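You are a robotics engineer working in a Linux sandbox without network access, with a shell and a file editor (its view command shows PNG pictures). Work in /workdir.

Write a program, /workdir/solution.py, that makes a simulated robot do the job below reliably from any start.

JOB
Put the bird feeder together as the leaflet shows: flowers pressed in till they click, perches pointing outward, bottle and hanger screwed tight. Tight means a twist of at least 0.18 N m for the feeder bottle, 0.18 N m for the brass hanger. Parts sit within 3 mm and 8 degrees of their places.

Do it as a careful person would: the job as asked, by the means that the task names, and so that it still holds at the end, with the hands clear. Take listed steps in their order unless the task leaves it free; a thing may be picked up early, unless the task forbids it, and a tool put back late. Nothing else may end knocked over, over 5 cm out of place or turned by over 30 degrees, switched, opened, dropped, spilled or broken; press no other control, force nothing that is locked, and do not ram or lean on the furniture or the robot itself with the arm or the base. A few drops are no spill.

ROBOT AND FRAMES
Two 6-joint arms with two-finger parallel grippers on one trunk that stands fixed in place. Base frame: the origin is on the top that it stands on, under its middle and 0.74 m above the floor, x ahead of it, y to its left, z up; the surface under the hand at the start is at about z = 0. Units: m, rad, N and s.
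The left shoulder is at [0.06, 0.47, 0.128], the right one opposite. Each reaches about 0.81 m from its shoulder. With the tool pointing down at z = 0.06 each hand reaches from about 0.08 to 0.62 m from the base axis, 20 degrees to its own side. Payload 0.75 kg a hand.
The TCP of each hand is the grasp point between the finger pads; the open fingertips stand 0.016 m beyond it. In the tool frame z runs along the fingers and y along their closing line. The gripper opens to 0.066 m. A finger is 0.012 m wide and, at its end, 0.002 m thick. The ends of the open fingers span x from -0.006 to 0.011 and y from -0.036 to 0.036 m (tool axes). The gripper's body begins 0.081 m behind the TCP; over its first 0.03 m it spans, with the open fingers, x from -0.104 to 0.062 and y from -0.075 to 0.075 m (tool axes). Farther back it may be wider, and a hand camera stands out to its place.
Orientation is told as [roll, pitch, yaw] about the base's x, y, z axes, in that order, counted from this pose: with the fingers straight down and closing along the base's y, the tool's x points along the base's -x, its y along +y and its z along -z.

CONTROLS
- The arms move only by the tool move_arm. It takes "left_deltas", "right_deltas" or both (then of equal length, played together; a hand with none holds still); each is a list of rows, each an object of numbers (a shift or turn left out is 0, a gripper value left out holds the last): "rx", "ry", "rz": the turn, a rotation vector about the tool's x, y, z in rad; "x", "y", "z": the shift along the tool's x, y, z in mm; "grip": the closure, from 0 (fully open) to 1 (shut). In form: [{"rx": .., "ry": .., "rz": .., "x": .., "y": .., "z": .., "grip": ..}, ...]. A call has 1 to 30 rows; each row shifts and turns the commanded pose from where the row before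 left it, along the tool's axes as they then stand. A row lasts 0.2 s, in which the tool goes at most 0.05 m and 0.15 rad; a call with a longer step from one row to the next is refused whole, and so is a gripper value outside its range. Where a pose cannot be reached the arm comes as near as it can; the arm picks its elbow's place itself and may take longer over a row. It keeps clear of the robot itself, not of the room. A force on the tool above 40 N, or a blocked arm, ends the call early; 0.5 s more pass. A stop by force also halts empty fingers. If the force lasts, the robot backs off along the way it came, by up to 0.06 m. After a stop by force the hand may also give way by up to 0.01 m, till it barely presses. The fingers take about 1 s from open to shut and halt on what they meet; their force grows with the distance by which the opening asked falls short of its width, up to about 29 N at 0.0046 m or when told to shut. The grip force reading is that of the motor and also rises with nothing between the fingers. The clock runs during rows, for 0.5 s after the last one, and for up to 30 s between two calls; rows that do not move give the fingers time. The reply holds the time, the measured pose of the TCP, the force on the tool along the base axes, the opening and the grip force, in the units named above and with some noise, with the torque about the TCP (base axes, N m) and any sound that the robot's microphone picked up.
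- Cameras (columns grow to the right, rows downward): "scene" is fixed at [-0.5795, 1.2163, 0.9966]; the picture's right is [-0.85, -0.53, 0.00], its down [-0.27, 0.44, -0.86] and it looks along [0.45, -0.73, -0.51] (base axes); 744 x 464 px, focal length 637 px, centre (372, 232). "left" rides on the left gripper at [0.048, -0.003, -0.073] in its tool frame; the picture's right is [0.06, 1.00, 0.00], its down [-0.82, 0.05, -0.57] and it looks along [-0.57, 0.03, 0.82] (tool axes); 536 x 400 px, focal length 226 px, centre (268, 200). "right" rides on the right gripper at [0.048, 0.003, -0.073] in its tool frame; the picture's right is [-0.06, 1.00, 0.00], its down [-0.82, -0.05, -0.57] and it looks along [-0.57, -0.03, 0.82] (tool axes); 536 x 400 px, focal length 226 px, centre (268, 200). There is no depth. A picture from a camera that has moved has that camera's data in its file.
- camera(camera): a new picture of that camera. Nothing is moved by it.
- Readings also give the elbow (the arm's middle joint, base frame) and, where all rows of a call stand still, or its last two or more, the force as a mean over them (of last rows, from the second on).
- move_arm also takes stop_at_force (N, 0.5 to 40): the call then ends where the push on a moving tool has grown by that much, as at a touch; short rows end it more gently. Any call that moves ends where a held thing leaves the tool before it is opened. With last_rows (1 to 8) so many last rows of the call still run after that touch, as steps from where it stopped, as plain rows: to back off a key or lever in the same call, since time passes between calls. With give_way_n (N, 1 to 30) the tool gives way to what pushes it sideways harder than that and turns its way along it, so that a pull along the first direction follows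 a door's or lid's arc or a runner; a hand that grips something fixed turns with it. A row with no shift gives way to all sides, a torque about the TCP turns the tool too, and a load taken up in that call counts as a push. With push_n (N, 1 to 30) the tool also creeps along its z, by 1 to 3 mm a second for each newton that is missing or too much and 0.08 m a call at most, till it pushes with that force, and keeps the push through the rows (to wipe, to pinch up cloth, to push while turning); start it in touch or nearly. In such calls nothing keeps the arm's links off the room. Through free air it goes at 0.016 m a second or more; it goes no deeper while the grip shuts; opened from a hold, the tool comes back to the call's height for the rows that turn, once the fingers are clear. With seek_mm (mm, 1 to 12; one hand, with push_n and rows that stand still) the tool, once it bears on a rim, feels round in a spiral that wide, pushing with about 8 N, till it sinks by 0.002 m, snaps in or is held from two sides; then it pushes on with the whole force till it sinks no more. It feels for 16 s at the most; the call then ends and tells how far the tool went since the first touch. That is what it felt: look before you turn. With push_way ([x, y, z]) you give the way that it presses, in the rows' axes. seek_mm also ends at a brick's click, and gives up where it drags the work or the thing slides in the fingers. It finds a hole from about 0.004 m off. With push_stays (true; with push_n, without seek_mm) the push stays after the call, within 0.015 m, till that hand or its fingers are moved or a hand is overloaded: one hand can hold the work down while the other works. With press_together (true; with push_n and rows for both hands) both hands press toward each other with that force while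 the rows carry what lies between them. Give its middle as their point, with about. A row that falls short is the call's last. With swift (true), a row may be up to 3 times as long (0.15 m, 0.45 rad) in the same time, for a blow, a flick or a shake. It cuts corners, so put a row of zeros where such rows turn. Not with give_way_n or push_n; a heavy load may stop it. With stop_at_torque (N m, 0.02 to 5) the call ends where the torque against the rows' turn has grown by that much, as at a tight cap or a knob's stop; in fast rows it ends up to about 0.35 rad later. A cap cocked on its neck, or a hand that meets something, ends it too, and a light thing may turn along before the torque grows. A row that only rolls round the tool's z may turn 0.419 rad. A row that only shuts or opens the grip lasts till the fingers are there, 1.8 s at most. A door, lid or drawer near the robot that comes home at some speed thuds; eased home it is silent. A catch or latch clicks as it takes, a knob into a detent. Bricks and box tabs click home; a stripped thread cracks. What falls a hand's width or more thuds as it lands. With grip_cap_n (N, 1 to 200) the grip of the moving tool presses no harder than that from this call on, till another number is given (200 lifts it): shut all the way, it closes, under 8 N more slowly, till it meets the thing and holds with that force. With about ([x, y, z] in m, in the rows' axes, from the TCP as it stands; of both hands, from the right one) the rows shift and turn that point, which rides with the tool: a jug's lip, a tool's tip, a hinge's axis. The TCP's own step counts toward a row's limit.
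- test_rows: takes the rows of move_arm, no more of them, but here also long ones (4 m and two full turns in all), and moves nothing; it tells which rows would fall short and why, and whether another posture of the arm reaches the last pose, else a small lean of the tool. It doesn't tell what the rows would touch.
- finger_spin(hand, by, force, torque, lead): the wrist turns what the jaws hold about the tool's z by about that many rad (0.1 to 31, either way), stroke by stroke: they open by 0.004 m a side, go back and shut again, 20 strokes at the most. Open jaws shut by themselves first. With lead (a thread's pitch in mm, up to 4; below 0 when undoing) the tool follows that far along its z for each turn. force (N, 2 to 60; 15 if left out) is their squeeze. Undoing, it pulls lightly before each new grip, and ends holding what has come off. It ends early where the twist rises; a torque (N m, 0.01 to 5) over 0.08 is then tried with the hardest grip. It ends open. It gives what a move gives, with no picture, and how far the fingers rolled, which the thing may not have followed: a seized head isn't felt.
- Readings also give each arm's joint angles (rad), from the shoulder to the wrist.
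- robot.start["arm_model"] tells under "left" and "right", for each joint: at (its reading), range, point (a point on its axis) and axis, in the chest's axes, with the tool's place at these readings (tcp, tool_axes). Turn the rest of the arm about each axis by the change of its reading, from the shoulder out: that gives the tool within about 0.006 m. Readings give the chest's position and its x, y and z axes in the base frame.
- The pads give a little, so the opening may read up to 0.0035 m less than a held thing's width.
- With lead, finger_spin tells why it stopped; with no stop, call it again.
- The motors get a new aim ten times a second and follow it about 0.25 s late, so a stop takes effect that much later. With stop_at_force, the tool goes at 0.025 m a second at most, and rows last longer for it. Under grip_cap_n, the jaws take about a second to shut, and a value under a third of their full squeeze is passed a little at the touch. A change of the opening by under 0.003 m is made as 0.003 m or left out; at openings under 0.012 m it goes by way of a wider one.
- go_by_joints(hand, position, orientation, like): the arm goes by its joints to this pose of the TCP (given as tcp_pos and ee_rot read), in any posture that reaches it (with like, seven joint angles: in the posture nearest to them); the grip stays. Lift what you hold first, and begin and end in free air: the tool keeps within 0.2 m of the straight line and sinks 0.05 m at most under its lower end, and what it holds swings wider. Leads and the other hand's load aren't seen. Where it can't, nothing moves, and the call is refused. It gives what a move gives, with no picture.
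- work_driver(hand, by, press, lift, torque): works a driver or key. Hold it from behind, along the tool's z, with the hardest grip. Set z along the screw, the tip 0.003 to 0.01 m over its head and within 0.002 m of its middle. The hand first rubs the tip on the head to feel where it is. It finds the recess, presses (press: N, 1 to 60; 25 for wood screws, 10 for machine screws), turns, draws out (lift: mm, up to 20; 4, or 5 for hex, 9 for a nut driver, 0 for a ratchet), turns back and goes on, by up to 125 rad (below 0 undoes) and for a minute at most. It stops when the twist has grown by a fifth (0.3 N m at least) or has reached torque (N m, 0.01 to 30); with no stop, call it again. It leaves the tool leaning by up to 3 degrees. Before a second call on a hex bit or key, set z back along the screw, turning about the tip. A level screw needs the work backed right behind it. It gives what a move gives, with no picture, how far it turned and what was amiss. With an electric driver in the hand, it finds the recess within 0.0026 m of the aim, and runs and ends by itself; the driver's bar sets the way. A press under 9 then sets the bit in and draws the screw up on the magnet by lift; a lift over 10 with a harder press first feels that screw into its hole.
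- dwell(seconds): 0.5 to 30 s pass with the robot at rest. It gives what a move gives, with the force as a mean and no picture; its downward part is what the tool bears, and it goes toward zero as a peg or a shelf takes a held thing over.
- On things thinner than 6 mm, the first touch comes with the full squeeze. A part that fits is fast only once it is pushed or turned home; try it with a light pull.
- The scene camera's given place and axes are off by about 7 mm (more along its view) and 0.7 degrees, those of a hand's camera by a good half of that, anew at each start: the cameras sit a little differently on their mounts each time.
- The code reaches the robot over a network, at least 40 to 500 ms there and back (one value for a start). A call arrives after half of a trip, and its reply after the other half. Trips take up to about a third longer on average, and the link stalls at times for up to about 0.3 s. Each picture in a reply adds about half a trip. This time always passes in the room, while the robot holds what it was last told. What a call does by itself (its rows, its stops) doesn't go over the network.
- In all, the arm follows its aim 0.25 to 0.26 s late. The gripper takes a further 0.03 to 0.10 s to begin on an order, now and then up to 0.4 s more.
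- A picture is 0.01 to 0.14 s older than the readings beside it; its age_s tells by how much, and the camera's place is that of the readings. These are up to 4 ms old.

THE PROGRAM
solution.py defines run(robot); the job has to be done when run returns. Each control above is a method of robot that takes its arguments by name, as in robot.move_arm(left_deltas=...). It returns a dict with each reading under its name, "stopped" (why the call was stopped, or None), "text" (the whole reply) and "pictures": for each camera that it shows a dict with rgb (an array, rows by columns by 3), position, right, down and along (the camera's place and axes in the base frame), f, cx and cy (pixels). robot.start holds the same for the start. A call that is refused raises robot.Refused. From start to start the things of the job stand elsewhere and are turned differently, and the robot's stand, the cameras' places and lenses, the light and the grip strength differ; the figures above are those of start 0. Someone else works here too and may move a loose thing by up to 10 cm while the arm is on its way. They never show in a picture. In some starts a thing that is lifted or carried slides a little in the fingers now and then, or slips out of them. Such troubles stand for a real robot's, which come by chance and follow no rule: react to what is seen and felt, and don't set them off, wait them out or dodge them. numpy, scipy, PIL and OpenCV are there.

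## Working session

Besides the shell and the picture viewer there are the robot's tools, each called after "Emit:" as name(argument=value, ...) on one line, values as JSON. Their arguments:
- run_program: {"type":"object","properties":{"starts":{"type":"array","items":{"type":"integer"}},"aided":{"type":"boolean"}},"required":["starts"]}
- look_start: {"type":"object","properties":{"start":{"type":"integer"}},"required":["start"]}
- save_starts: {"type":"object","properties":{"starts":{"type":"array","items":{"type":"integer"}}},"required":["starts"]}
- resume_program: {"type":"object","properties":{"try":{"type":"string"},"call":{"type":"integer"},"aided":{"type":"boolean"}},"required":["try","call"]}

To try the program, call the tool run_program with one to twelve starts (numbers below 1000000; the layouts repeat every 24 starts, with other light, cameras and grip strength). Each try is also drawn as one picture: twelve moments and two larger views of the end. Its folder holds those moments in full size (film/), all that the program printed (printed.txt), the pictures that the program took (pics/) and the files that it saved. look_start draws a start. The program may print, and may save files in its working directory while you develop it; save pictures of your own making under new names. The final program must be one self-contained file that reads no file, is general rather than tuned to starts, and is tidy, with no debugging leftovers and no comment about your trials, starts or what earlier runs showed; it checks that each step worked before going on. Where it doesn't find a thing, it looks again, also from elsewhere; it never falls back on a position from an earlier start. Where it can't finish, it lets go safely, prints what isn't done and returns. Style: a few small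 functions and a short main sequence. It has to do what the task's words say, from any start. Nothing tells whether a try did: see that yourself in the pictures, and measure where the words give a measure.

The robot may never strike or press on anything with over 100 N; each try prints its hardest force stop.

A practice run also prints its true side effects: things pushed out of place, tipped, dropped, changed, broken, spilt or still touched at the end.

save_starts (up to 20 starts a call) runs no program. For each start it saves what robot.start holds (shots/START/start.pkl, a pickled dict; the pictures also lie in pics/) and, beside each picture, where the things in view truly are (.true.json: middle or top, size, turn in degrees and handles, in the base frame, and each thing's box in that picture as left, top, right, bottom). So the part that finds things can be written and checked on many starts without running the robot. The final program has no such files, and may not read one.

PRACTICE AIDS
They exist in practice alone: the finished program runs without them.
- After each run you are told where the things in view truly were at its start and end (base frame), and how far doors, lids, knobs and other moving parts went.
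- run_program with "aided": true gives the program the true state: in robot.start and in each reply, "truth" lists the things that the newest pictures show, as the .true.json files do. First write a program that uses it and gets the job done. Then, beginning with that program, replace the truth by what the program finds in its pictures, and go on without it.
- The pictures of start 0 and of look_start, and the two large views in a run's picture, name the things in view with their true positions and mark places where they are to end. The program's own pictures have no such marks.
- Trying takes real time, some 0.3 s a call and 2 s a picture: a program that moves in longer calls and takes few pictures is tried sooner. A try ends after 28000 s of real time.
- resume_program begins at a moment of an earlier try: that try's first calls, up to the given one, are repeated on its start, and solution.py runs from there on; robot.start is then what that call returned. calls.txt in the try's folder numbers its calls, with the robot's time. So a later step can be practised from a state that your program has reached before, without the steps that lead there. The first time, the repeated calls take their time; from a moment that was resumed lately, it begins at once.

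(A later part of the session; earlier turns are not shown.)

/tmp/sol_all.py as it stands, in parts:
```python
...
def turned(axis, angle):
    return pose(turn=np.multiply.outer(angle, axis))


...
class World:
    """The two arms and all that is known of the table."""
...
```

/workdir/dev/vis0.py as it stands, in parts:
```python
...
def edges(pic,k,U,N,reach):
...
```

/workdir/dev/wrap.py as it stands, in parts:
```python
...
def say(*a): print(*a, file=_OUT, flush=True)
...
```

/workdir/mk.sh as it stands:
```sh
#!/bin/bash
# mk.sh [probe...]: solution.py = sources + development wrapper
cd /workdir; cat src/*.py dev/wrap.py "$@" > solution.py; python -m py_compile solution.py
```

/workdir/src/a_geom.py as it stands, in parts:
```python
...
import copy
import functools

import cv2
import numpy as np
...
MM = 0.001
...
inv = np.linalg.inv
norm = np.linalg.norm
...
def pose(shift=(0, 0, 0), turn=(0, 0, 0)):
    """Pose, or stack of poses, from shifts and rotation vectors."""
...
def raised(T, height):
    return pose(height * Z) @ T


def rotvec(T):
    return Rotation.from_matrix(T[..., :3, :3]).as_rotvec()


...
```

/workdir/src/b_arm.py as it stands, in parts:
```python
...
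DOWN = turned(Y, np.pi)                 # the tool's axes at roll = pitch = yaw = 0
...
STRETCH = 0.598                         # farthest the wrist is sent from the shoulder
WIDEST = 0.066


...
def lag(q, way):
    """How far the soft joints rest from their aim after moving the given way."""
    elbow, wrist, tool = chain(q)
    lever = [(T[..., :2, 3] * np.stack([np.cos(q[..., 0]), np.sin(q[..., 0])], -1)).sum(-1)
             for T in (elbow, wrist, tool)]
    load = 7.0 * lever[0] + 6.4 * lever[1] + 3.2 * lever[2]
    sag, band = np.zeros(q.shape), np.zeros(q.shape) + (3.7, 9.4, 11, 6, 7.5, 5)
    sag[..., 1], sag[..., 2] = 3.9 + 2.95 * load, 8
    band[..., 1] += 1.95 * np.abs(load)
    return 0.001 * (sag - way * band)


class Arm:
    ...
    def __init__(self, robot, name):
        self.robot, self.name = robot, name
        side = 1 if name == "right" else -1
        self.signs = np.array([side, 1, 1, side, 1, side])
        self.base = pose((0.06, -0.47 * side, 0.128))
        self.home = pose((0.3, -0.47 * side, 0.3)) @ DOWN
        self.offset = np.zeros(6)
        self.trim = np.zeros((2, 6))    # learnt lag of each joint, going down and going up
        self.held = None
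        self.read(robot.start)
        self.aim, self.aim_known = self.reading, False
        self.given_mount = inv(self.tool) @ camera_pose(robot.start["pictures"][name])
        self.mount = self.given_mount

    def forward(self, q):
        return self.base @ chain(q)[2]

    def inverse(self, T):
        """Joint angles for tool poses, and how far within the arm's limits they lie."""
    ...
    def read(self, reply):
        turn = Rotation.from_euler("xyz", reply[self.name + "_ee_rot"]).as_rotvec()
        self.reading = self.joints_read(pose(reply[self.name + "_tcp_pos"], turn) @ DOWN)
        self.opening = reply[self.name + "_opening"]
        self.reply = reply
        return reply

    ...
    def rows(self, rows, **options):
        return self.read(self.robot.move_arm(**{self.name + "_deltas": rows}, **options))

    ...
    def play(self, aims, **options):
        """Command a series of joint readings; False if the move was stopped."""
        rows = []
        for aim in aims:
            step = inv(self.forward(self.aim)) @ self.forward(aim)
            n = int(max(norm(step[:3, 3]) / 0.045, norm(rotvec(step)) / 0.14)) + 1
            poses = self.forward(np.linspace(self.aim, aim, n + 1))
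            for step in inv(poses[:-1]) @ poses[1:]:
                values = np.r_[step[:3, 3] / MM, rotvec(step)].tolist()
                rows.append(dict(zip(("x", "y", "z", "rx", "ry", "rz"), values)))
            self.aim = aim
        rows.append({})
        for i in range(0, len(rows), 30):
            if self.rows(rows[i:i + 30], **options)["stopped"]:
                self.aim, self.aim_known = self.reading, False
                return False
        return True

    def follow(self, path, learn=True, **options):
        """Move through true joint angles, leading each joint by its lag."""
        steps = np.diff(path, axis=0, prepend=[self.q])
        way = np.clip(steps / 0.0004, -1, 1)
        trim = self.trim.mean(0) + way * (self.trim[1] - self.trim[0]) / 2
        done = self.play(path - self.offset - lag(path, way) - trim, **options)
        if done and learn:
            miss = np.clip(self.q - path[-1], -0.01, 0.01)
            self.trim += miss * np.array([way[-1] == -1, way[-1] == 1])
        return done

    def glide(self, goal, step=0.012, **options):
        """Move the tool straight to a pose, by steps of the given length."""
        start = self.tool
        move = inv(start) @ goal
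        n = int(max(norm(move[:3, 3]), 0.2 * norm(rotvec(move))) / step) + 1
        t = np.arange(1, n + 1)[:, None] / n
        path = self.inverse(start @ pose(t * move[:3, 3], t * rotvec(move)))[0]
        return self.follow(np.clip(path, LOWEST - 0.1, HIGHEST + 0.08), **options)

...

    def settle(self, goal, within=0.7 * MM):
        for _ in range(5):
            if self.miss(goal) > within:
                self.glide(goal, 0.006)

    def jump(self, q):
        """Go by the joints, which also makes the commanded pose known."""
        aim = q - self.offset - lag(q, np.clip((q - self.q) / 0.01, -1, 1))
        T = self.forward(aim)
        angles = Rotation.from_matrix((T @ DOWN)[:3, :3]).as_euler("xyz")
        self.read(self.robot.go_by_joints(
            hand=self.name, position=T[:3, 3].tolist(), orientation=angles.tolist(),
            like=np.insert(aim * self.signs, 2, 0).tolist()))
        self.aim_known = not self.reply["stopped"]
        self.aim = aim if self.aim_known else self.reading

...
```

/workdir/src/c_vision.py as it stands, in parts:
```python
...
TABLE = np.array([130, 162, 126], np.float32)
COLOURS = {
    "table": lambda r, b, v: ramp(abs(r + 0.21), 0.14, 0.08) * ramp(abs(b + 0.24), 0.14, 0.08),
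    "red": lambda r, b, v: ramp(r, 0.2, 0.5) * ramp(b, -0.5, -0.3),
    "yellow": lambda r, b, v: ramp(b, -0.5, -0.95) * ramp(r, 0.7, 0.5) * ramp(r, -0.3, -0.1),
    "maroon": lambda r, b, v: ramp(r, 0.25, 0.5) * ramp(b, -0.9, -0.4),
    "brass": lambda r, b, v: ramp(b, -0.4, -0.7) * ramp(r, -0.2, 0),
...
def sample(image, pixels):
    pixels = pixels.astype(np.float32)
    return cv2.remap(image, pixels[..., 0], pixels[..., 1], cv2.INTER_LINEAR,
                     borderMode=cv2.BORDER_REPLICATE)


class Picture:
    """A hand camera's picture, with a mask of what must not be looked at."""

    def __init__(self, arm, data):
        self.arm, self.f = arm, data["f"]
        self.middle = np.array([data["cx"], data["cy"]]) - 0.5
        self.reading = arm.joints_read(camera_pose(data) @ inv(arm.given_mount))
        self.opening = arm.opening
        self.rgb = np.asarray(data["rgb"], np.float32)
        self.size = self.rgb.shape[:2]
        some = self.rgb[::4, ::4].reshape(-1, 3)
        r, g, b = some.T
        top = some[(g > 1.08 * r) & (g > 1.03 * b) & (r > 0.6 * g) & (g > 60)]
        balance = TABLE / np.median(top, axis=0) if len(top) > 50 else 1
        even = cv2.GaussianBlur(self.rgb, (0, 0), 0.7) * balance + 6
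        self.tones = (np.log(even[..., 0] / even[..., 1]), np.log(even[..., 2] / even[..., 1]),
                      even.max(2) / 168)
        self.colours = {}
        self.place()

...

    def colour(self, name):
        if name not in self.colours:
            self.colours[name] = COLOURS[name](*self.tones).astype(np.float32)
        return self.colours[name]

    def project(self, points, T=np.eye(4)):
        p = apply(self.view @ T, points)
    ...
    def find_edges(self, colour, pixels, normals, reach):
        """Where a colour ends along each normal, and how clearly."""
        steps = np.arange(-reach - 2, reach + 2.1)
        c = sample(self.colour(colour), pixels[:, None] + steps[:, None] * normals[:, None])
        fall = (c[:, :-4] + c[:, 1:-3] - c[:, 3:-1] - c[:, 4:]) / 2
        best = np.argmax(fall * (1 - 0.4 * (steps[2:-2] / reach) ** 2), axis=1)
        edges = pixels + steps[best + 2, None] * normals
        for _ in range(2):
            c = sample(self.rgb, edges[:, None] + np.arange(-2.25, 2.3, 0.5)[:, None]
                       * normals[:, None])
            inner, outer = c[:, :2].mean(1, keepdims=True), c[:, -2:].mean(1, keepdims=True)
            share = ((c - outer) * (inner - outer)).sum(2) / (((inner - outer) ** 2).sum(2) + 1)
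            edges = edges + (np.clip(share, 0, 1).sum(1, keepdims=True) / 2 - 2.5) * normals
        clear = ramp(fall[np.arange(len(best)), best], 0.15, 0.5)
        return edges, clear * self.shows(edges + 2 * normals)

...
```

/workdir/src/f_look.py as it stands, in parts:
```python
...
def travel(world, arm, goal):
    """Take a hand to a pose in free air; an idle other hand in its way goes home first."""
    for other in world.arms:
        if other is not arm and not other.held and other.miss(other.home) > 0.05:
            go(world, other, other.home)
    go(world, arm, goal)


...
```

```bash
cd /workdir; python - <<'E'
s=open('src/b_arm.py').read()
s=s.replace('''            step = inv(self.forward(self.aim)) @ self.forward(aim)
            n = int(max(norm(step[:3, 3]) / 0.045, norm(rotvec(step)) / 0.14)) + 1
            poses = self.forward(np.linspace(self.aim, aim, n + 1))
            for step in inv(poses[:-1]) @ poses[1:]:
                values = np.r_[step[:3, 3] / MM, rotvec(step)].tolist()
                rows.append(dict(zip(("x", "y", "z", "rx", "ry", "rz"), values)))
''','''            for n in itertools.count(2):
                poses = self.forward(np.linspace(self.aim, aim, n))
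                steps = inv(poses[:-1]) @ poses[1:]
                shifts, turns = steps[:, :3, 3] / MM, rotvec(steps)
                if norm(shifts, axis=1).max() < 48 and norm(turns, axis=1).max() < 0.145:
                    break
            rows += [dict(zip(("x", "y", "z", "rx", "ry", "rz"), values))
                     for values in np.c_[shifts, turns].tolist()]
''')
open('src/b_arm.py','w').write(s)
s=open('src/a_geom.py').read().replace('import functools\n','import functools\nimport itertools\n'); open('src/a_geom.py','w').write(s)
s=open('src/c_vision.py').read()
s=s.replace('''        self.rgb = np.asarray(data["rgb"], np.float32)
''','''        self.rgb = np.ascontiguousarray(data["rgb"], np.uint8)
''')
s=s.replace('''        balance = TABLE / np.median(top, axis=0) if len(top) > 50 else 1
        even = cv2.GaussianBlur(self.rgb, (0, 0), 0.7) * balance + 6
        self.tones = (np.log(even[..., 0] / even[..., 1]), np.log(even[..., 2] / even[..., 1]),
                      even.max(2) / 168)
        self.colours = {}
''','''        if len(top) > 300:
            arm.balance = np.float32(TABLE / np.median(top, axis=0))
        self.colour = functools.partial(colour_map, Tones(self.rgb, arm.balance))
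''')
s=s.replace('''    def colour(self, name):
        if name not in self.colours:
            self.colours[name] = COLOURS[name](*self.tones).astype(np.float32)
        return self.colours[name]

''','')
s=s.replace('''class Picture:''','''class Tones:
    def __init__(self, rgb, balance):
        self.rgb, self.balance = rgb, balance


@functools.lru_cache(16)
def colour_map(tones, name):
    r, g, b = cv2.split(cv2.GaussianBlur(np.float32(tones.rgb), (0, 0), 0.7) * tones.balance + 6)
    return COLOURS[name](np.log(r / g), np.log(b / g), np.maximum(np.maximum(r, g), b) / 168)


class Picture:''')
s=s.replace('''            c = sample(self.rgb, edges[:, None] + np.arange(-2.25, 2.3, 0.5)[:, None]
                       * normals[:, None])''','''            across = np.arange(-2.25, 2.3, 0.5)[:, None] * normals[:, None]
            c = sample(self.rgb, edges[:, None] + across).astype(float)''')
open('src/c_vision.py','w').write(s)
s=open('src/b_arm.py').read().replace("        self.held = None\n","        self.held = None\n        self.balance = np.float32(1)    # colour balance of its camera\n"); open('src/b_arm.py','w').write(s)
E
cat > dev/p2.py <<'E'

def probe(robot):
    w = World(robot)
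    for a in w.arms: a.jump(a.inverse(a.home)[0])
    a = w.arms[1]; T = pose((0.25,-0.05,0.16), 0.5*Z)@DOWN
    a.jump(a.inverse(T)[0])
    for j, d in enumerate((1.5, 4, 2.5, 1.5, 1.5, 1.5)):
        o = []; q0 = a.reading.copy()
        for s in [1]*14+[-1]*18:
            q = a.reading; a.play([a.aim+np.eye(6)[j]*d*s*1e-3]); o.append(f'{(a.reading-q)[j]*1000:+.1f}/{(a.reading-a.aim)[j]*1000:.1f}')
        say('J', j, *o); say('   others moved', (a.reading-q0)*1000)
    for step in (0.001, 0.003, 0.008):
        for rep in range(4):
            a.glide(raised(T, 0.025), 0.012, learn=False); e1 = (a.q-a.inverse(raised(T, .025))[0])*1000
            a.glide(T, step, learn=False); e = (a.q-a.inverse(T)[0])*1000; p = (a.tool-T)[:3,3]*1000; q = a.q
            a.read(robot.dwell(seconds=2)); say('down', step, e1.round(1), e.round(1), p.round(1), 'creep', ((a.q-q)*1000).round(1))
    rng = np.random.default_rng(0)
    for amp, n in ((1.0, 12), (1.3, 12), (1.6, 24)):
        for rep in range(5):
            G = pose(rng.normal(0, 0.002, 3))@T; q = a.inverse(G)[0]; mid = q-lag(q, 0*q); band = lag(q, 0*q)-lag(q, 0*q+1)
            a.play([mid+band*amp*(1-i/n)*(-1)**(i//2) for i in range(n+1)])
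            say('dither', amp, n, ((a.q-q)*1000).round(1), ((a.tool-G)[:3,3]*1000).round(1))
    import os
    try: say(os.getcwd(), os.listdir('/workdir'))
    except Exception as e: say(e)
E
./mk.sh dev/p2.py
```

```text
(no output)
```

Emit:
run_program(starts=[1], aided=true)

```text
start 1: the program ran to its end; ended at 419 s after 246 calls; force stops 0; side effects: none; picture: runs/009_start1/film.png
truly, at the start (base frame, m): feeder dish middle [0.365, 0.001, 0.022], turned -76.0 degrees; black perch middle [0.392, -0.51, 0.008], turned -162.0 degrees; black perch middle [0.393, -0.36, 0.008], turned -83.0 degrees; black perch middle [0.477, -0.228, 0.008], turned -57.0 degrees; black perch middle [0.497, -0.317, 0.008], turned -106.0 degrees; white seal middle [0.384, 0.366, 0.005], turned 18.0 degrees; green ant moat middle [0.178, 0.328, 0.011], turned 19.0 degrees; yellow flower middle [0.195, 0.043, 0.013], turned -156.0 degrees; yellow flower middle [0.183, 0.1, 0.013], turned -51.0 degrees; yellow flower middle [0.149, -0.024, 0.013], turned 24.0 degrees; yellow flower middle [0.357, 0.156, 0.013], turned -129.0 degrees; feeder bottle middle [0.472, 0.249, 0.029], turned 142.0 degrees; brass hanger middle [0.22, -0.4, 0.009], turned -49.0 degrees; flower holder middle [0.28, 0.21, 0.008], turned -90.0 degrees; perch holder middle [0.33, -0.235, 0.009], turned -90.0 degrees; leaflet middle [0.715, 0.035, 0.133], turned -89.0 degrees
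truly, at the end (base frame, m): feeder dish middle [0.365, 0.001, 0.022], turned -76.0 degrees; black perch middle [0.477, -0.228, 0.008], turned -57.0 degrees; white seal middle [0.384, 0.366, 0.005], turned 18.0 degrees; green ant moat middle [0.178, 0.328, 0.011], turned 19.0 degrees; yellow flower middle [0.195, 0.043, 0.013], turned -156.0 degrees; yellow flower middle [0.183, 0.1, 0.013], turned -51.0 degrees; yellow flower middle [0.149, -0.024, 0.013], turned 24.0 degrees; yellow flower middle [0.357, 0.156, 0.013], turned -129.0 degrees; feeder bottle middle [0.472, 0.249, 0.029], turned 142.0 degrees; brass hanger middle [0.22, -0.4, 0.009], turned -49.0 degrees; perch holder middle [0.33, -0.235, 0.009], turned -90.0 degrees; flower holder middle [0.28, 0.21, 0.008], turned -90.0 degrees
calls 246 pics 0 t 418.4 cpu 1
```

```bash
cd /workdir; cat runs/009_start1/out.txt
```

```text
J 0 +1.6/-1.6 +1.1/-2.0 +0.3/-3.3 +2.3/-2.5 +0.7/-3.3 +2.4/-2.5 +0.2/-3.8 +3.0/-2.3 +0.4/-3.5 +1.6/-3.3 +1.6/-3.2 +0.0/-4.7 +2.3/-3.9 +0.3/-5.1 +0.1/-3.5 -0.8/-2.8 +0.1/-1.2 -0.0/0.3 -1.1/0.7 -0.6/1.6 +0.0/3.1 -2.1/2.5 +0.6/4.6 -2.5/3.5 -4.0/1.1 +0.5/3.1 -1.2/3.3 -1.6/3.3 -2.2/2.6 -0.1/3.9 -4.1/1.4 -1.5/1.4
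   others moved [-2.853 10.759 -7.28  -0.627 -9.275 -2.809]
J 1 -0.7/8.6 +1.9/6.5 +0.3/2.8 +2.9/1.7 +10.6/8.3 +0.0/4.3 -0.1/0.2 +7.1/3.3 +0.6/-0.1 +6.7/2.6 +0.1/-1.3 +5.4/0.1 +2.8/-1.1 +10.1/5.0 -0.6/8.4 +0.5/13.0 +0.0/17.0 +0.0/21.0 +0.4/25.4 -1.1/28.4 -0.6/31.8 -0.8/35.0 -0.1/38.9 -0.3/42.5 -1.8/44.7 -0.7/48.0 -9.6/42.4 -5.4/41.0 -5.4/39.6 -2.2/41.4 -3.4/42.0 -1.8/44.1
   others moved [-1.167 14.876 -2.118  0.488  4.441 -1.217]
J 2 -0.0/4.3 -0.0/1.8 +5.6/4.9 +2.5/4.9 -0.1/2.3 +0.2/0.1 +1.2/-1.2 +1.2/-2.5 +1.5/-3.5 +3.8/-2.2 +9.0/4.3 -0.1/1.7 +2.2/1.4 +1.0/-0.1 +0.5/2.9 +0.2/5.6 +0.8/8.9 -0.3/11.1 +0.3/14.0 -3.1/13.4 -1.2/14.7 -2.6/14.6 -6.4/10.6 -1.2/11.9 -1.6/12.8 -3.3/12.0 -2.4/12.1 -0.4/14.2 -7.6/9.0 -1.8/9.8 -0.8/11.4 -7.0/6.9
   others moved [ -0.827 -17.873  -9.894   1.278   2.959   1.016]
J 3 -2.0/-2.0 +1.6/-1.9 -0.6/-4.0 +3.7/-1.8 -0.0/-3.3 +1.3/-3.5 -0.0/-5.0 +8.7/2.2 -0.0/0.6 -0.0/-0.9 +0.7/-1.7 -0.0/-3.2 -0.0/-4.7 +7.0/0.8 +0.8/3.1 +0.0/4.6 -6.0/0.1 -0.0/1.6 +1.2/4.3 -1.2/4.6 +0.0/6.1 +1.2/8.8 -7.2/3.1 -1.0/3.6 +0.0/5.1 -4.2/2.3 -0.0/3.8 +0.0/5.3 -0.0/6.8 -5.2/3.1 +0.0/4.6 -0.0/6.1
   others moved [-1.255 -7.259  2.021 -1.376 -4.953 -3.236]
J 4 +0.0/-3.3 +0.3/-4.5 +0.1/-5.9 +8.0/0.6 +0.9/0.0 +0.3/-1.1 +0.3/-2.3 +0.3/-3.5 -0.5/-5.5 -0.3/-7.3 +6.2/-2.5 +0.8/-3.2 +7.1/2.4 +0.1/1.0 +0.5/3.0 +0.1/4.6 +0.2/6.3 -1.3/6.5 +0.3/8.2 +1.0/10.8 +0.2/12.5 -14.4/-0.5 -1.2/-0.2 -0.3/1.0 +0.3/2.8 +0.3/4.6 +0.0/6.1 -2.3/5.3 +0.6/7.4 +0.8/9.7 -2.2/9.1 +0.5/11.1
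   others moved [ 0.497  0.376 -7.257 -5.035  6.895  0.929]
J 5 -0.1/-6.0 +7.3/-0.2 +0.3/-1.4 +0.0/-2.9 +0.0/-4.4 -0.2/-6.1 +3.2/-4.4 +2.0/-3.8 -0.1/-5.4 +0.0/-6.9 +4.9/-3.5 +0.0/-5.0 -0.3/-6.8 -0.1/-8.4 +0.6/-6.3 +0.9/-3.9 -0.0/-2.4 -0.2/-1.1 -0.5/-0.1 -0.1/1.3 -0.1/2.7 -4.8/-0.6 +0.6/1.5 -2.0/1.0 -0.2/2.3 -0.0/3.8 +0.0/5.3 -7.1/-0.4 +0.1/1.2 +0.4/3.1 +0.3/4.9 -1.9/4.5
   others moved [  0.784  -1.324   5.93   -2.345 -14.178   2.921]
down 0.001 [ 1.9 -2.3  8.8  1.2 -5.  -2.1] [-0.8  8.7 -3.7  1.6 -1.2  0. ] [ 0.6  1.2 -2.9] creep [-0.7 -1.   8.2 -1.  -5.2 -0.6]
down 0.001 [ 1.8  4.8 -6.3 -2.8  6.2  2.8] [ 1.6 -1.7  4.6 -3.  -6.9  0.9] [ 0.   0.3 -0.6] creep [-0.6  0.2  1.7  1.2 -0.3 -0.7]
down 0.001 [-2.1  2.4 10.3  5.8 -8.3 -1.2] [ 1.5 -1.9  2.7 -1.2 -2.3  0.6] [-0.5  0.   0.1] creep [-0.9  0.1  2.5  1.2 -1.   1. ]
down 0.001 [-5.2  0.9  9.7  1.  -2.6 -4.2] [ 0.4  0.4  6.1 -0.  -6.5 -0.6] [-0.2 -0.  -2. ] creep [ 0.6  1.2  0.8 -0.4  0.8  0.6]
down 0.003 [-1.6  3.  -0.2 -0.2  3.6  4.4] [ -0.9  -1.9  15.   -2.4 -11.3  -1.6] [ 0.3 -1.5 -3.6] creep [-0.4  1.   1.2  1.2 -0.6 -0.5]
down 0.003 [0.1 4.8 1.3 3.5 5.1 6.1] [-2.   1.4  0.9 -7.  -3.3 -2.3] [ 2.3 -0.5 -0.9] creep [-0.1  0.7  2.7 -1.  -1.3 -0. ]
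down 0.003 [-0.7  6.  -2.   1.8 -1.7  7.3] [ -2.2  -0.1  12.   -3.6 -11.6  -2.8] [ 1.4 -1.1 -3.5] creep [-0.   1.5 -1.3 -0.4  2.6  0. ]
down 0.003 [ 0.2  1.3  6.7 -0.6 -3.8 -0.8] [-0.2  4.1  2.1 -2.2 -0.7  6. ] [ 0.4 -0.4 -2.5] creep [ 0.1  2.1  0.2 -0.4  0.6  0.1]
down 0.008 [-1.5  2.3  0.9  0.2  5.5 -2.5] [ 0.9  1.6  2.2 -0.4 -1.   8.9] [-0.4 -0.1 -1.4] creep [ 0.8  0.8  2.8 -1.  -1.6  0.9]
down 0.008 [-5.6  3.1 -2.4  2.2  8.9  0.3] [-0.2  1.2 10.6 -4.4 -6.  -0.8] [ 0.4 -1.5 -3.7] creep [ 0.6  3.8 -1.2  0.2  1.   0.5]
down 0.008 [-1.9 -1.3  2.4  5.2  2.5  2.1] [ 2.1  1.2  5.9 -5.2 -5.7 -2.4] [-0.  -0.2 -2.3] creep [-0.5  1.   2.5 -0.4 -0.7  0.6]
down 0.008 [-2.8  6.7 -7.3 -0.9  7.6 10.2] [ 0.7 -1.4 10.8  3.6 -9.7  1.4] [-1.2 -0.1 -2.6] creep [ 0.3  0.3  2.2  0.4 -0.3  0.3]
dither 1.0 12 [-1.9  1.   3.4 -0.  -4.4 -0.9] [ 0.8 -0.2 -1.5]
dither 1.0 12 [ 0.6  1.3  5.5 -3.4 -3.   2. ] [ 0.1 -0.7 -2.2]
dither 1.0 12 [ 1.1  1.9  8.9 -4.2 -1.3  4.5] [-0.4 -1.7 -3.5]
dither 1.0 12 [-0.6  8.3  5.  -1.7 -0.7  0.6] [ 0.2 -1.  -5.3]
dither 1.0 12 [-2.6  4.1  5.5 -2.1 -4.1  1.6] [ 1.4 -1.  -3.5]
dither 1.3 12 [-1.7 -0.6  9.2 -1.2 -5.2  0.4] [ 0.5 -1.4 -2.5]
dither 1.3 12 [-2.5  5.5  2.4 -1.4  1.9 -0.4] [ 1.  -1.3 -3.2]
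dither 1.3 12 [-2.4  5.3 -0.4 -1.2 -1.4  3.7] [ 1.5 -0.1 -2.3]
dither 1.3 12 [-1.7 -1.7  4.3  0.  -2.6  6.3] [ 0.5 -0.8 -0.5]
dither 1.3 12 [-2.9  4.   5.3 -1.8 -1.8  1.2] [ 1.2 -1.4 -3.4]
dither 1.6 24 [-1.9  3.9  5.4 -1.3  0.5  1.2] [ 0.5 -1.6 -3.4]
dither 1.6 24 [-4.5  0.1  5.6  3.4 -4.5 -1.8] [ 1.1 -0.9 -1.7]
dither 1.6 24 [-4.7  1.8  6.8  1.1 -0.6  3.2] [ 1.2 -2.  -2.9]
dither 1.6 24 [-7.4  3.   3.2  1.2 -4.6 -1.6] [ 3.  -1.1 -2.3]
dither 1.6 24 [-5.1  3.7  5.   2.  -2.8 -3.3] [ 1.6 -1.3 -3.2]
/workdir/runs/009_start1 ['src', 'shots', 'solution.py', 'v_flower.png', 'dev', 'v1.png', 'v2.png', 'v_bottle.png', 'v_seal.png', 'v.png', 'mk.sh', 'v3.png', 'v_moat.png', 'v_hanger.png', '__pycache__', 'pics', 'start0', 'runs', 'v_perch.png', 'summ.py']
```

```bash
cd /workdir; python - <<'E'
s=open('src/b_arm.py').read()
s=s.replace("(3.7, 9.4, 11, 6, 7.5, 5)","(3, 7.5, 7, 3.5, 4, 3.5)")
s=s.replace("        self.trim = np.zeros((2, 6))    # learnt lag of each joint, going down and going up\n","        self.trim = np.zeros(6)         # learnt part of each joint's lag\n")
a=s.index("    def follow("); b=s.index("    def glide(")
s=s[:a]+'''    def follow(self, path, boost=0.0, **options):
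        """Move through true joint angles, leading each joint by its lag, and let it rest."""
        way = np.clip(np.diff(path, axis=0, prepend=[self.q]) / 0.0004, -1, 1)
        path, way = np.vstack([path, path[-1], path[-1]]), np.vstack([way, way[-1], 0 * way[-1]])
        return self.play(path - self.offset - lag(path, way) - self.trim + way * boost, **options)

'''+s[b:]
a=s.index("    def settle("); b=s.index("    def jump(")
s=s[:a]+'''    def jacobian(self):
        """Shift and turn of the tool, in the base's axes, for a small move of each joint."""
        tool, moved = self.tool, self.forward(self.q + 1e-4 * np.eye(6))
        return np.c_[(moved - tool)[:, :3, 3], rotvec(moved @ inv(tool))].T / 1e-4

    def settle(self, goal, aside=1.2 * MM, above=1.5 * MM, tries=8):
        """Nudge the tool onto a pose. The joints slip in jumps, so as few as possible move."""
        scale = 1 / np.array([aside, aside, above, 0.02, 0.02, 0.02])
        boost = np.zeros(6)
        for _ in range(tries):
            q, tool = self.q, self.tool
            error = scale * np.r_[(goal - tool)[:3, 3], rotvec(goal @ inv(tool))]
            if max(norm(error[:2]), *np.abs(error[2:])) < 1:
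                return True
            J, choices = scale[:, None] * self.jacobian(), []
            for used in list(itertools.product((0, 1), repeat=6))[1:]:
                step = np.linalg.lstsq(J * used, error, rcond=None)[0] * used
                step = np.sign(step) * np.maximum(np.abs(step), SLIP)
                choices.append((norm(error - J @ step) ** 2 + norm(J * used * SLIP * 0.7) ** 2, step))
            step = min(choices, key=lambda choice: choice[0])[1]
            self.follow(q + step[None], boost)
            stuck = np.abs(self.q - q) < 0.3 * np.abs(step)
            boost = np.where(stuck, boost + 0.002, 0)
            self.trim += 0.25 * np.clip(self.q - q - step, -0.01, 0.01) * ~stuck
        return False

'''+s[b:]
s=s.replace("WIDEST = 0.066\n","SLIP = np.array([2, 3, 4, 5, 5, 5]) * 0.001     # the least that each joint moves by\nWIDEST = 0.066\n")
open('src/b_arm.py','w').write(s)
s=open('src/f_look.py').read().replace(", learn=False",""); open('src/f_look.py','w').write(s)
E
cat > dev/p2.py <<'E'

def probe(robot):
    w = World(robot)
    for a in w.arms: a.jump(a.inverse(a.home)[0])
    a = w.arms[1]; rng = np.random.default_rng(0); N = []; E0 = []; D = []
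    for rep in range(24):
        T = pose((rng.uniform(.2,.3), rng.uniform(-.1,0), 0.13), rng.uniform(-1,1)*Z)@turned(Y, rng.uniform(-.3,.3))@DOWN
        travel(w, a, raised(T, 0.02)); a.glide(T, 0.006); e0 = (a.tool-T)[:3,3]*1000; n = len(_LOG)
        ok = a.settle(T, 0.7*MM, 1.5*MM, 12); N.append(len(_LOG)-n); E0.append(e0)
        e1 = (a.tool-T)[:3,3]*1000; q = a.q; t0 = a.tool
        if rep % 2:
            step = np.eye(6)[1]*0.016; a.follow(q+step*np.arange(1,5)[:,None]/4); ideal = a.forward(q+np.eye(6)[1]*(a.q-q))
        else:
            ideal = raised(t0, -0.008); a.glide(ideal, 0.002)
        D.append((a.tool-ideal)[:3,3]*1000)
        say(rep, e0.round(1), ok, N[-1], e1.round(1), 'descent', D[-1].round(1), ((a.q-q)*1000).round(), (a.trim*1000).round())
    print(N, np.mean(E0,0), np.std(E0,0), np.sqrt((np.array(D[1::2])**2).mean(0)), np.sqrt((np.array(D[::2])**2).mean(0)))
E
./mk.sh dev/p2.py
```

```text
(no output)
```

Emit:
run_program(starts=[1,10], aided=true)

```text
start 1: the program ran to its end; ended at 264 s after 121 calls; force stops 0; side effects: none; picture: runs/010_start1/film.png
truly, at the start (base frame, m): feeder dish middle [0.365, 0.001, 0.022], turned -76.0 degrees; black perch middle [0.392, -0.51, 0.008], turned -162.0 degrees; black perch middle [0.393, -0.36, 0.008], turned -83.0 degrees; black perch middle [0.477, -0.228, 0.008], turned -57.0 degrees; black perch middle [0.497, -0.317, 0.008], turned -106.0 degrees; white seal middle [0.384, 0.366, 0.005], turned 18.0 degrees; green ant moat middle [0.178, 0.328, 0.011], turned 19.0 degrees; yellow flower middle [0.195, 0.043, 0.013], turned -156.0 degrees; yellow flower middle [0.183, 0.1, 0.013], turned -51.0 degrees; yellow flower middle [0.149, -0.024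, 0.013], turned 24.0 degrees; yellow flower middle [0.357, 0.156, 0.013], turned -129.0 degrees; feeder bottle middle [0.472, 0.249, 0.029], turned 142.0 degrees; brass hanger middle [0.22, -0.4, 0.009], turned -49.0 degrees; flower holder middle [0.28, 0.21, 0.008], turned -90.0 degrees; perch holder middle [0.33, -0.235, 0.009], turned -90.0 degrees; leaflet middle [0.715, 0.035, 0.133], turned -89.0 degrees
truly, at the end (base frame, m): feeder dish middle [0.365, 0.001, 0.022], turned -76.0 degrees; black perch middle [0.392, -0.51, 0.008], turned -162.0 degrees; black perch middle [0.393, -0.36, 0.008], turned -83.0 degrees; black perch middle [0.477, -0.228, 0.008], turned -57.0 degrees; black perch middle [0.497, -0.317, 0.008], turned -106.0 degrees; white seal middle [0.384, 0.366, 0.005], turned 18.0 degrees; green ant moat middle [0.178, 0.328, 0.011], turned 19.0 degrees; yellow flower middle [0.195, 0.043, 0.013], turned -156.0 degrees; yellow flower middle [0.183, 0.1, 0.013], turned -51.0 degrees; yellow flower middle [0.149, -0.024, 0.013], turned 24.0 degrees; yellow flower middle [0.357, 0.156, 0.013], turned -129.0 degrees; feeder bottle middle [0.472, 0.249, 0.029], turned 142.0 degrees; brass hanger middle [0.22, -0.4, 0.009], turned -49.0 degrees; flower holder middle [0.28, 0.21, 0.008], turned -90.0 degrees; perch holder middle [0.33, -0.235, 0.009], turned -90.0 degrees
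[0, 3, 0, 0, 2, 2, 6, 0, 2, 1, 2, 0, 2, 2, 2, 1, 2, 3, 3, 0, 5, 4, 2, 3] [ 0.306 -0.092  1.379] [0.55  0.664 0.963] [0.403 0.722 0.641] [0.649 0.775 0.959]
calls 121 pics 0 t 263.9 cpu 2

start 10: the program ran to its end; ended at 205 s after 103 calls; force stops 0; side effects: none; picture: runs/010_start10/film.png
truly, at the start (base frame, m): feeder dish middle [0.317, -0.055, 0.022], turned -80.0 degrees; black perch middle [0.13, -0.268, 0.008], turned -98.0 degrees; black perch middle [0.495, -0.17, 0.008], turned 37.0 degrees; black perch middle [0.493, -0.28, 0.008], turned -10.0 degrees; black perch middle [0.489, -0.35, 0.008], turned -176.0 degrees; white seal middle [0.486, 0.065, 0.005], turned -138.0 degrees; green ant moat middle [0.318, 0.406, 0.011], turned -52.0 degrees; yellow flower middle [0.081, 0.212, 0.013], turned 35.0 degrees; yellow flower middle [0.103, 0.074, 0.013], turned -39.0 degrees; yellow flower middle [0.336, 0.311, 0.013], turned 106.0 degrees; yellow flower middle [0.385, 0.274, 0.013], turned 105.0 degrees; feeder bottle middle [0.489, 0.362, 0.029], turned -3.0 degrees; brass hanger middle [0.266, -0.426, 0.009], turned 9.0 degrees; flower holder middle [0.28, 0.16, 0.008], turned -90.0 degrees; perch holder middle [0.33, -0.285, 0.009], turned -90.0 degrees; leaflet middle [0.687, -0.1, 0.133], turned -98.0 degrees
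truly, at the end (base frame, m): feeder dish middle [0.317, -0.055, 0.022], turned -80.0 degrees; black perch middle [0.13, -0.268, 0.008], turned -98.0 degrees; black perch middle [0.495, -0.17, 0.008], turned 37.0 degrees; black perch middle [0.493, -0.28, 0.008], turned -10.0 degrees; black perch middle [0.489, -0.35, 0.008], turned -176.0 degrees; white seal middle [0.486, 0.065, 0.005], turned -138.0 degrees; green ant moat middle [0.318, 0.406, 0.011], turned -52.0 degrees; yellow flower middle [0.081, 0.212, 0.013], turned 35.0 degrees; yellow flower middle [0.103, 0.074, 0.013], turned -39.0 degrees; yellow flower middle [0.336, 0.311, 0.013], turned 106.0 degrees; yellow flower middle [0.385, 0.274, 0.013], turned 105.0 degrees; feeder bottle middle [0.489, 0.362, 0.029], turned -3.0 degrees; brass hanger middle [0.266, -0.426, 0.009], turned 9.0 degrees; flower holder middle [0.28, 0.16, 0.008], turned -90.0 degrees; perch holder middle [0.33, -0.285, 0.009], turned -90.0 degrees
[0, 3, 2, 0, 0, 0, 1, 0, 0, 0, 2, 4, 0, 4, 2, 0, 3, 0, 1, 0, 1, 3, 3, 0] [0.235 0.529 0.212] [0.445 0.614 1.509] [0.487 0.457 1.176] [0.281 0.56  0.81 ]
calls 103 pics 0 t 205.1 cpu 2
```

```bash
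cd /workdir; cat runs/010_start1/out.txt
```

```text
0 [-0.3  0.6  0. ] True 0 [-0.3  0.6  0. ] descent [-0.1 -0.2  0.4] [ -1.   2.  22.   2. -27.   7.] [0. 0. 0. 0. 0. 0.]
1 [-0.3  0.5  1.7] True 3 [ 0.3  0.5 -0.2] descent [ 0.3 -0.4  1. ] [-1. 15. -3. -1.  4. -0.] [ 0.  1. -3.  0.  3.  1.]
2 [-0.3 -0.6  0.4] True 0 [-0.3 -0.6  0.4] descent [-0.1 -0.2  0.7] [ -0.   5.  17.  -2. -22.   2.] [ 0.  1. -2.  0.  2.  0.]
3 [ 0.3 -0.5  0.7] True 0 [ 0.3 -0.5  0.7] descent [ 0.3 -0.4 -0.7] [-2. 10.  2.  3. -2. -2.] [ 0.  0. -1.  0.  1.  0.]
4 [0.8 0.4 1.5] True 2 [0.5 0.5 1. ] descent [ 0.6 -0.6  0.7] [ -2.   2.  22.   1. -26.  -2.] [-1. -0. -0.  1.  0. -1.]
5 [1.3 0.5 0.3] True 2 [-0.   0.1  0.4] descent [-0.2 -0.7 -0.2] [-1. 14.  1.  1.  3.  0.] [-0. -1.  0.  1. -1. -3.]
6 [1.6 0.4 0. ] True 6 [-0.  -0.4 -0.1] descent [ 0.7 -0.4  1.2] [ -2.  -0.  22.  -0. -25.  -0.] [-1.  2. -5. -0.  2. -2.]
7 [0.1 0.2 0.9] True 0 [0.1 0.2 0.9] descent [ 0.2 -1.  -0.2] [-2. 11.  0.  2.  4. -2.] [-1.  1. -2. -0.  1. -1.]
8 [-0.3 -0.9  0.6] True 2 [-0.2 -0.4  0.3] descent [-0.2 -1.1  0.9] [ -1.   1.  22.   0. -23.   2.] [-0.  0. -1.  0. -1. -0.]
9 [-0.2 -0.7  1.7] True 1 [ 0.  -0.1  0.1] descent [ 0.1 -1.7 -1. ] [-2.  7.  3.  1.  4. -2.] [-1.  0.  1.  1. -1. -1.]
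10 [ 0.7 -0.1  1.4] True 2 [-0.2  0.2  0.6] descent [0.6 0.  1.8] [ -1.   4.  16.  -1. -22.  -1.] [-0.  0. -0.  2.  1. -2.]
11 [ 0.1 -0.4  1.1] True 0 [ 0.1 -0.4  1.1] descent [ 0.7 -0.2 -0.4] [-1. 14.  1. -1. -2.  0.] [-0.  0. -0.  1.  1. -1.]
12 [0.7 0.4 1.1] True 2 [0.6 0.1 0.2] descent [-0.5 -1.6 -0.3] [ -0.   3.  23.   0. -22.   3.] [-1. -0.  0.  0.  0. -2.]
13 [ 0.4 -1.2  1.9] True 2 [0.4 0.  0.7] descent [-0.4  0.   0.3] [ 0. 16. -1.  2.  2. -2.] [-2. -0.  1.  1. -1. -3.]
14 [-0.3 -0.6  1.7] True 2 [-0.3 -0.3  1.1] descent [0.4 0.1 0.9] [ -1.   4.  17.  -0. -21.   4.] [-1. -0.  0.  1. -1. -1.]
15 [-0.5 -1.3  2.9] True 1 [-0.1 -0.2  1.2] descent [0.8 0.2 0.1] [-2. 15. -0.  2. -2. -3.] [-1. -1.  0.  1. -1. -0.]
16 [ 0. -1.  2.] True 2 [ 0.2 -0.3  0.9] descent [ 1.2 -0.1  1.1] [ -1.   6.  14.  -1. -20.  -7.] [-0. -1.  0. -0.  0. -1.]
17 [ 0.6 -0.   2.8] True 3 [ 0.4 -0.  -1.1] descent [-0.3 -0.2  0. ] [ 1. 12.  0. -1.  1.  0.] [-2.  0.  1. -0. -0. -2.]
18 [ 0.1 -0.6  1.6] True 3 [-0.1  0.3  0.3] descent [0.7 1.4 1.5] [ -1.   6.  12.   0. -22.   1.] [-1.  0.  0.  0.  0. -1.]
19 [-0.2 -0.  -0. ] True 0 [-0.2 -0.  -0. ] descent [-0.5 -1.2 -0.4] [-0.  8.  1.  1.  5. -1.] [-0.  0.  0.  0.  0. -1.]
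20 [0.9 0.8 3.3] True 5 [-0.5 -0.3  1. ] descent [ 0.1 -0.2 -0.2] [ -0.   2.  25.  -0. -29.  -3.] [-1. -2. -3.  1.  3. -2.]
21 [0.7 1.2 0.9] True 4 [0.4 0.3 1.1] descent [ 0.1  0.1 -0.3] [ 1. 16.  1. -3. -2. -1.] [-1. -1. -1.  0.  2. -2.]
22 [0.8 0.8 1.3] True 2 [ 0.6 -0.2  0.5] descent [ 1.2 -0.9  0.1] [ -2.   3.  22.  -2. -22.  -4.] [-1. -1. -1. -0.  1. -1.]
23 [0.6 0.  3.3] True 3 [ 0.5 -0.3 -0.1] descent [-0.2 -0.1 -1.4] [-1.  8.  5.  2. -4. -1.] [-1. -1. -1. -1.  2. -2.]
```

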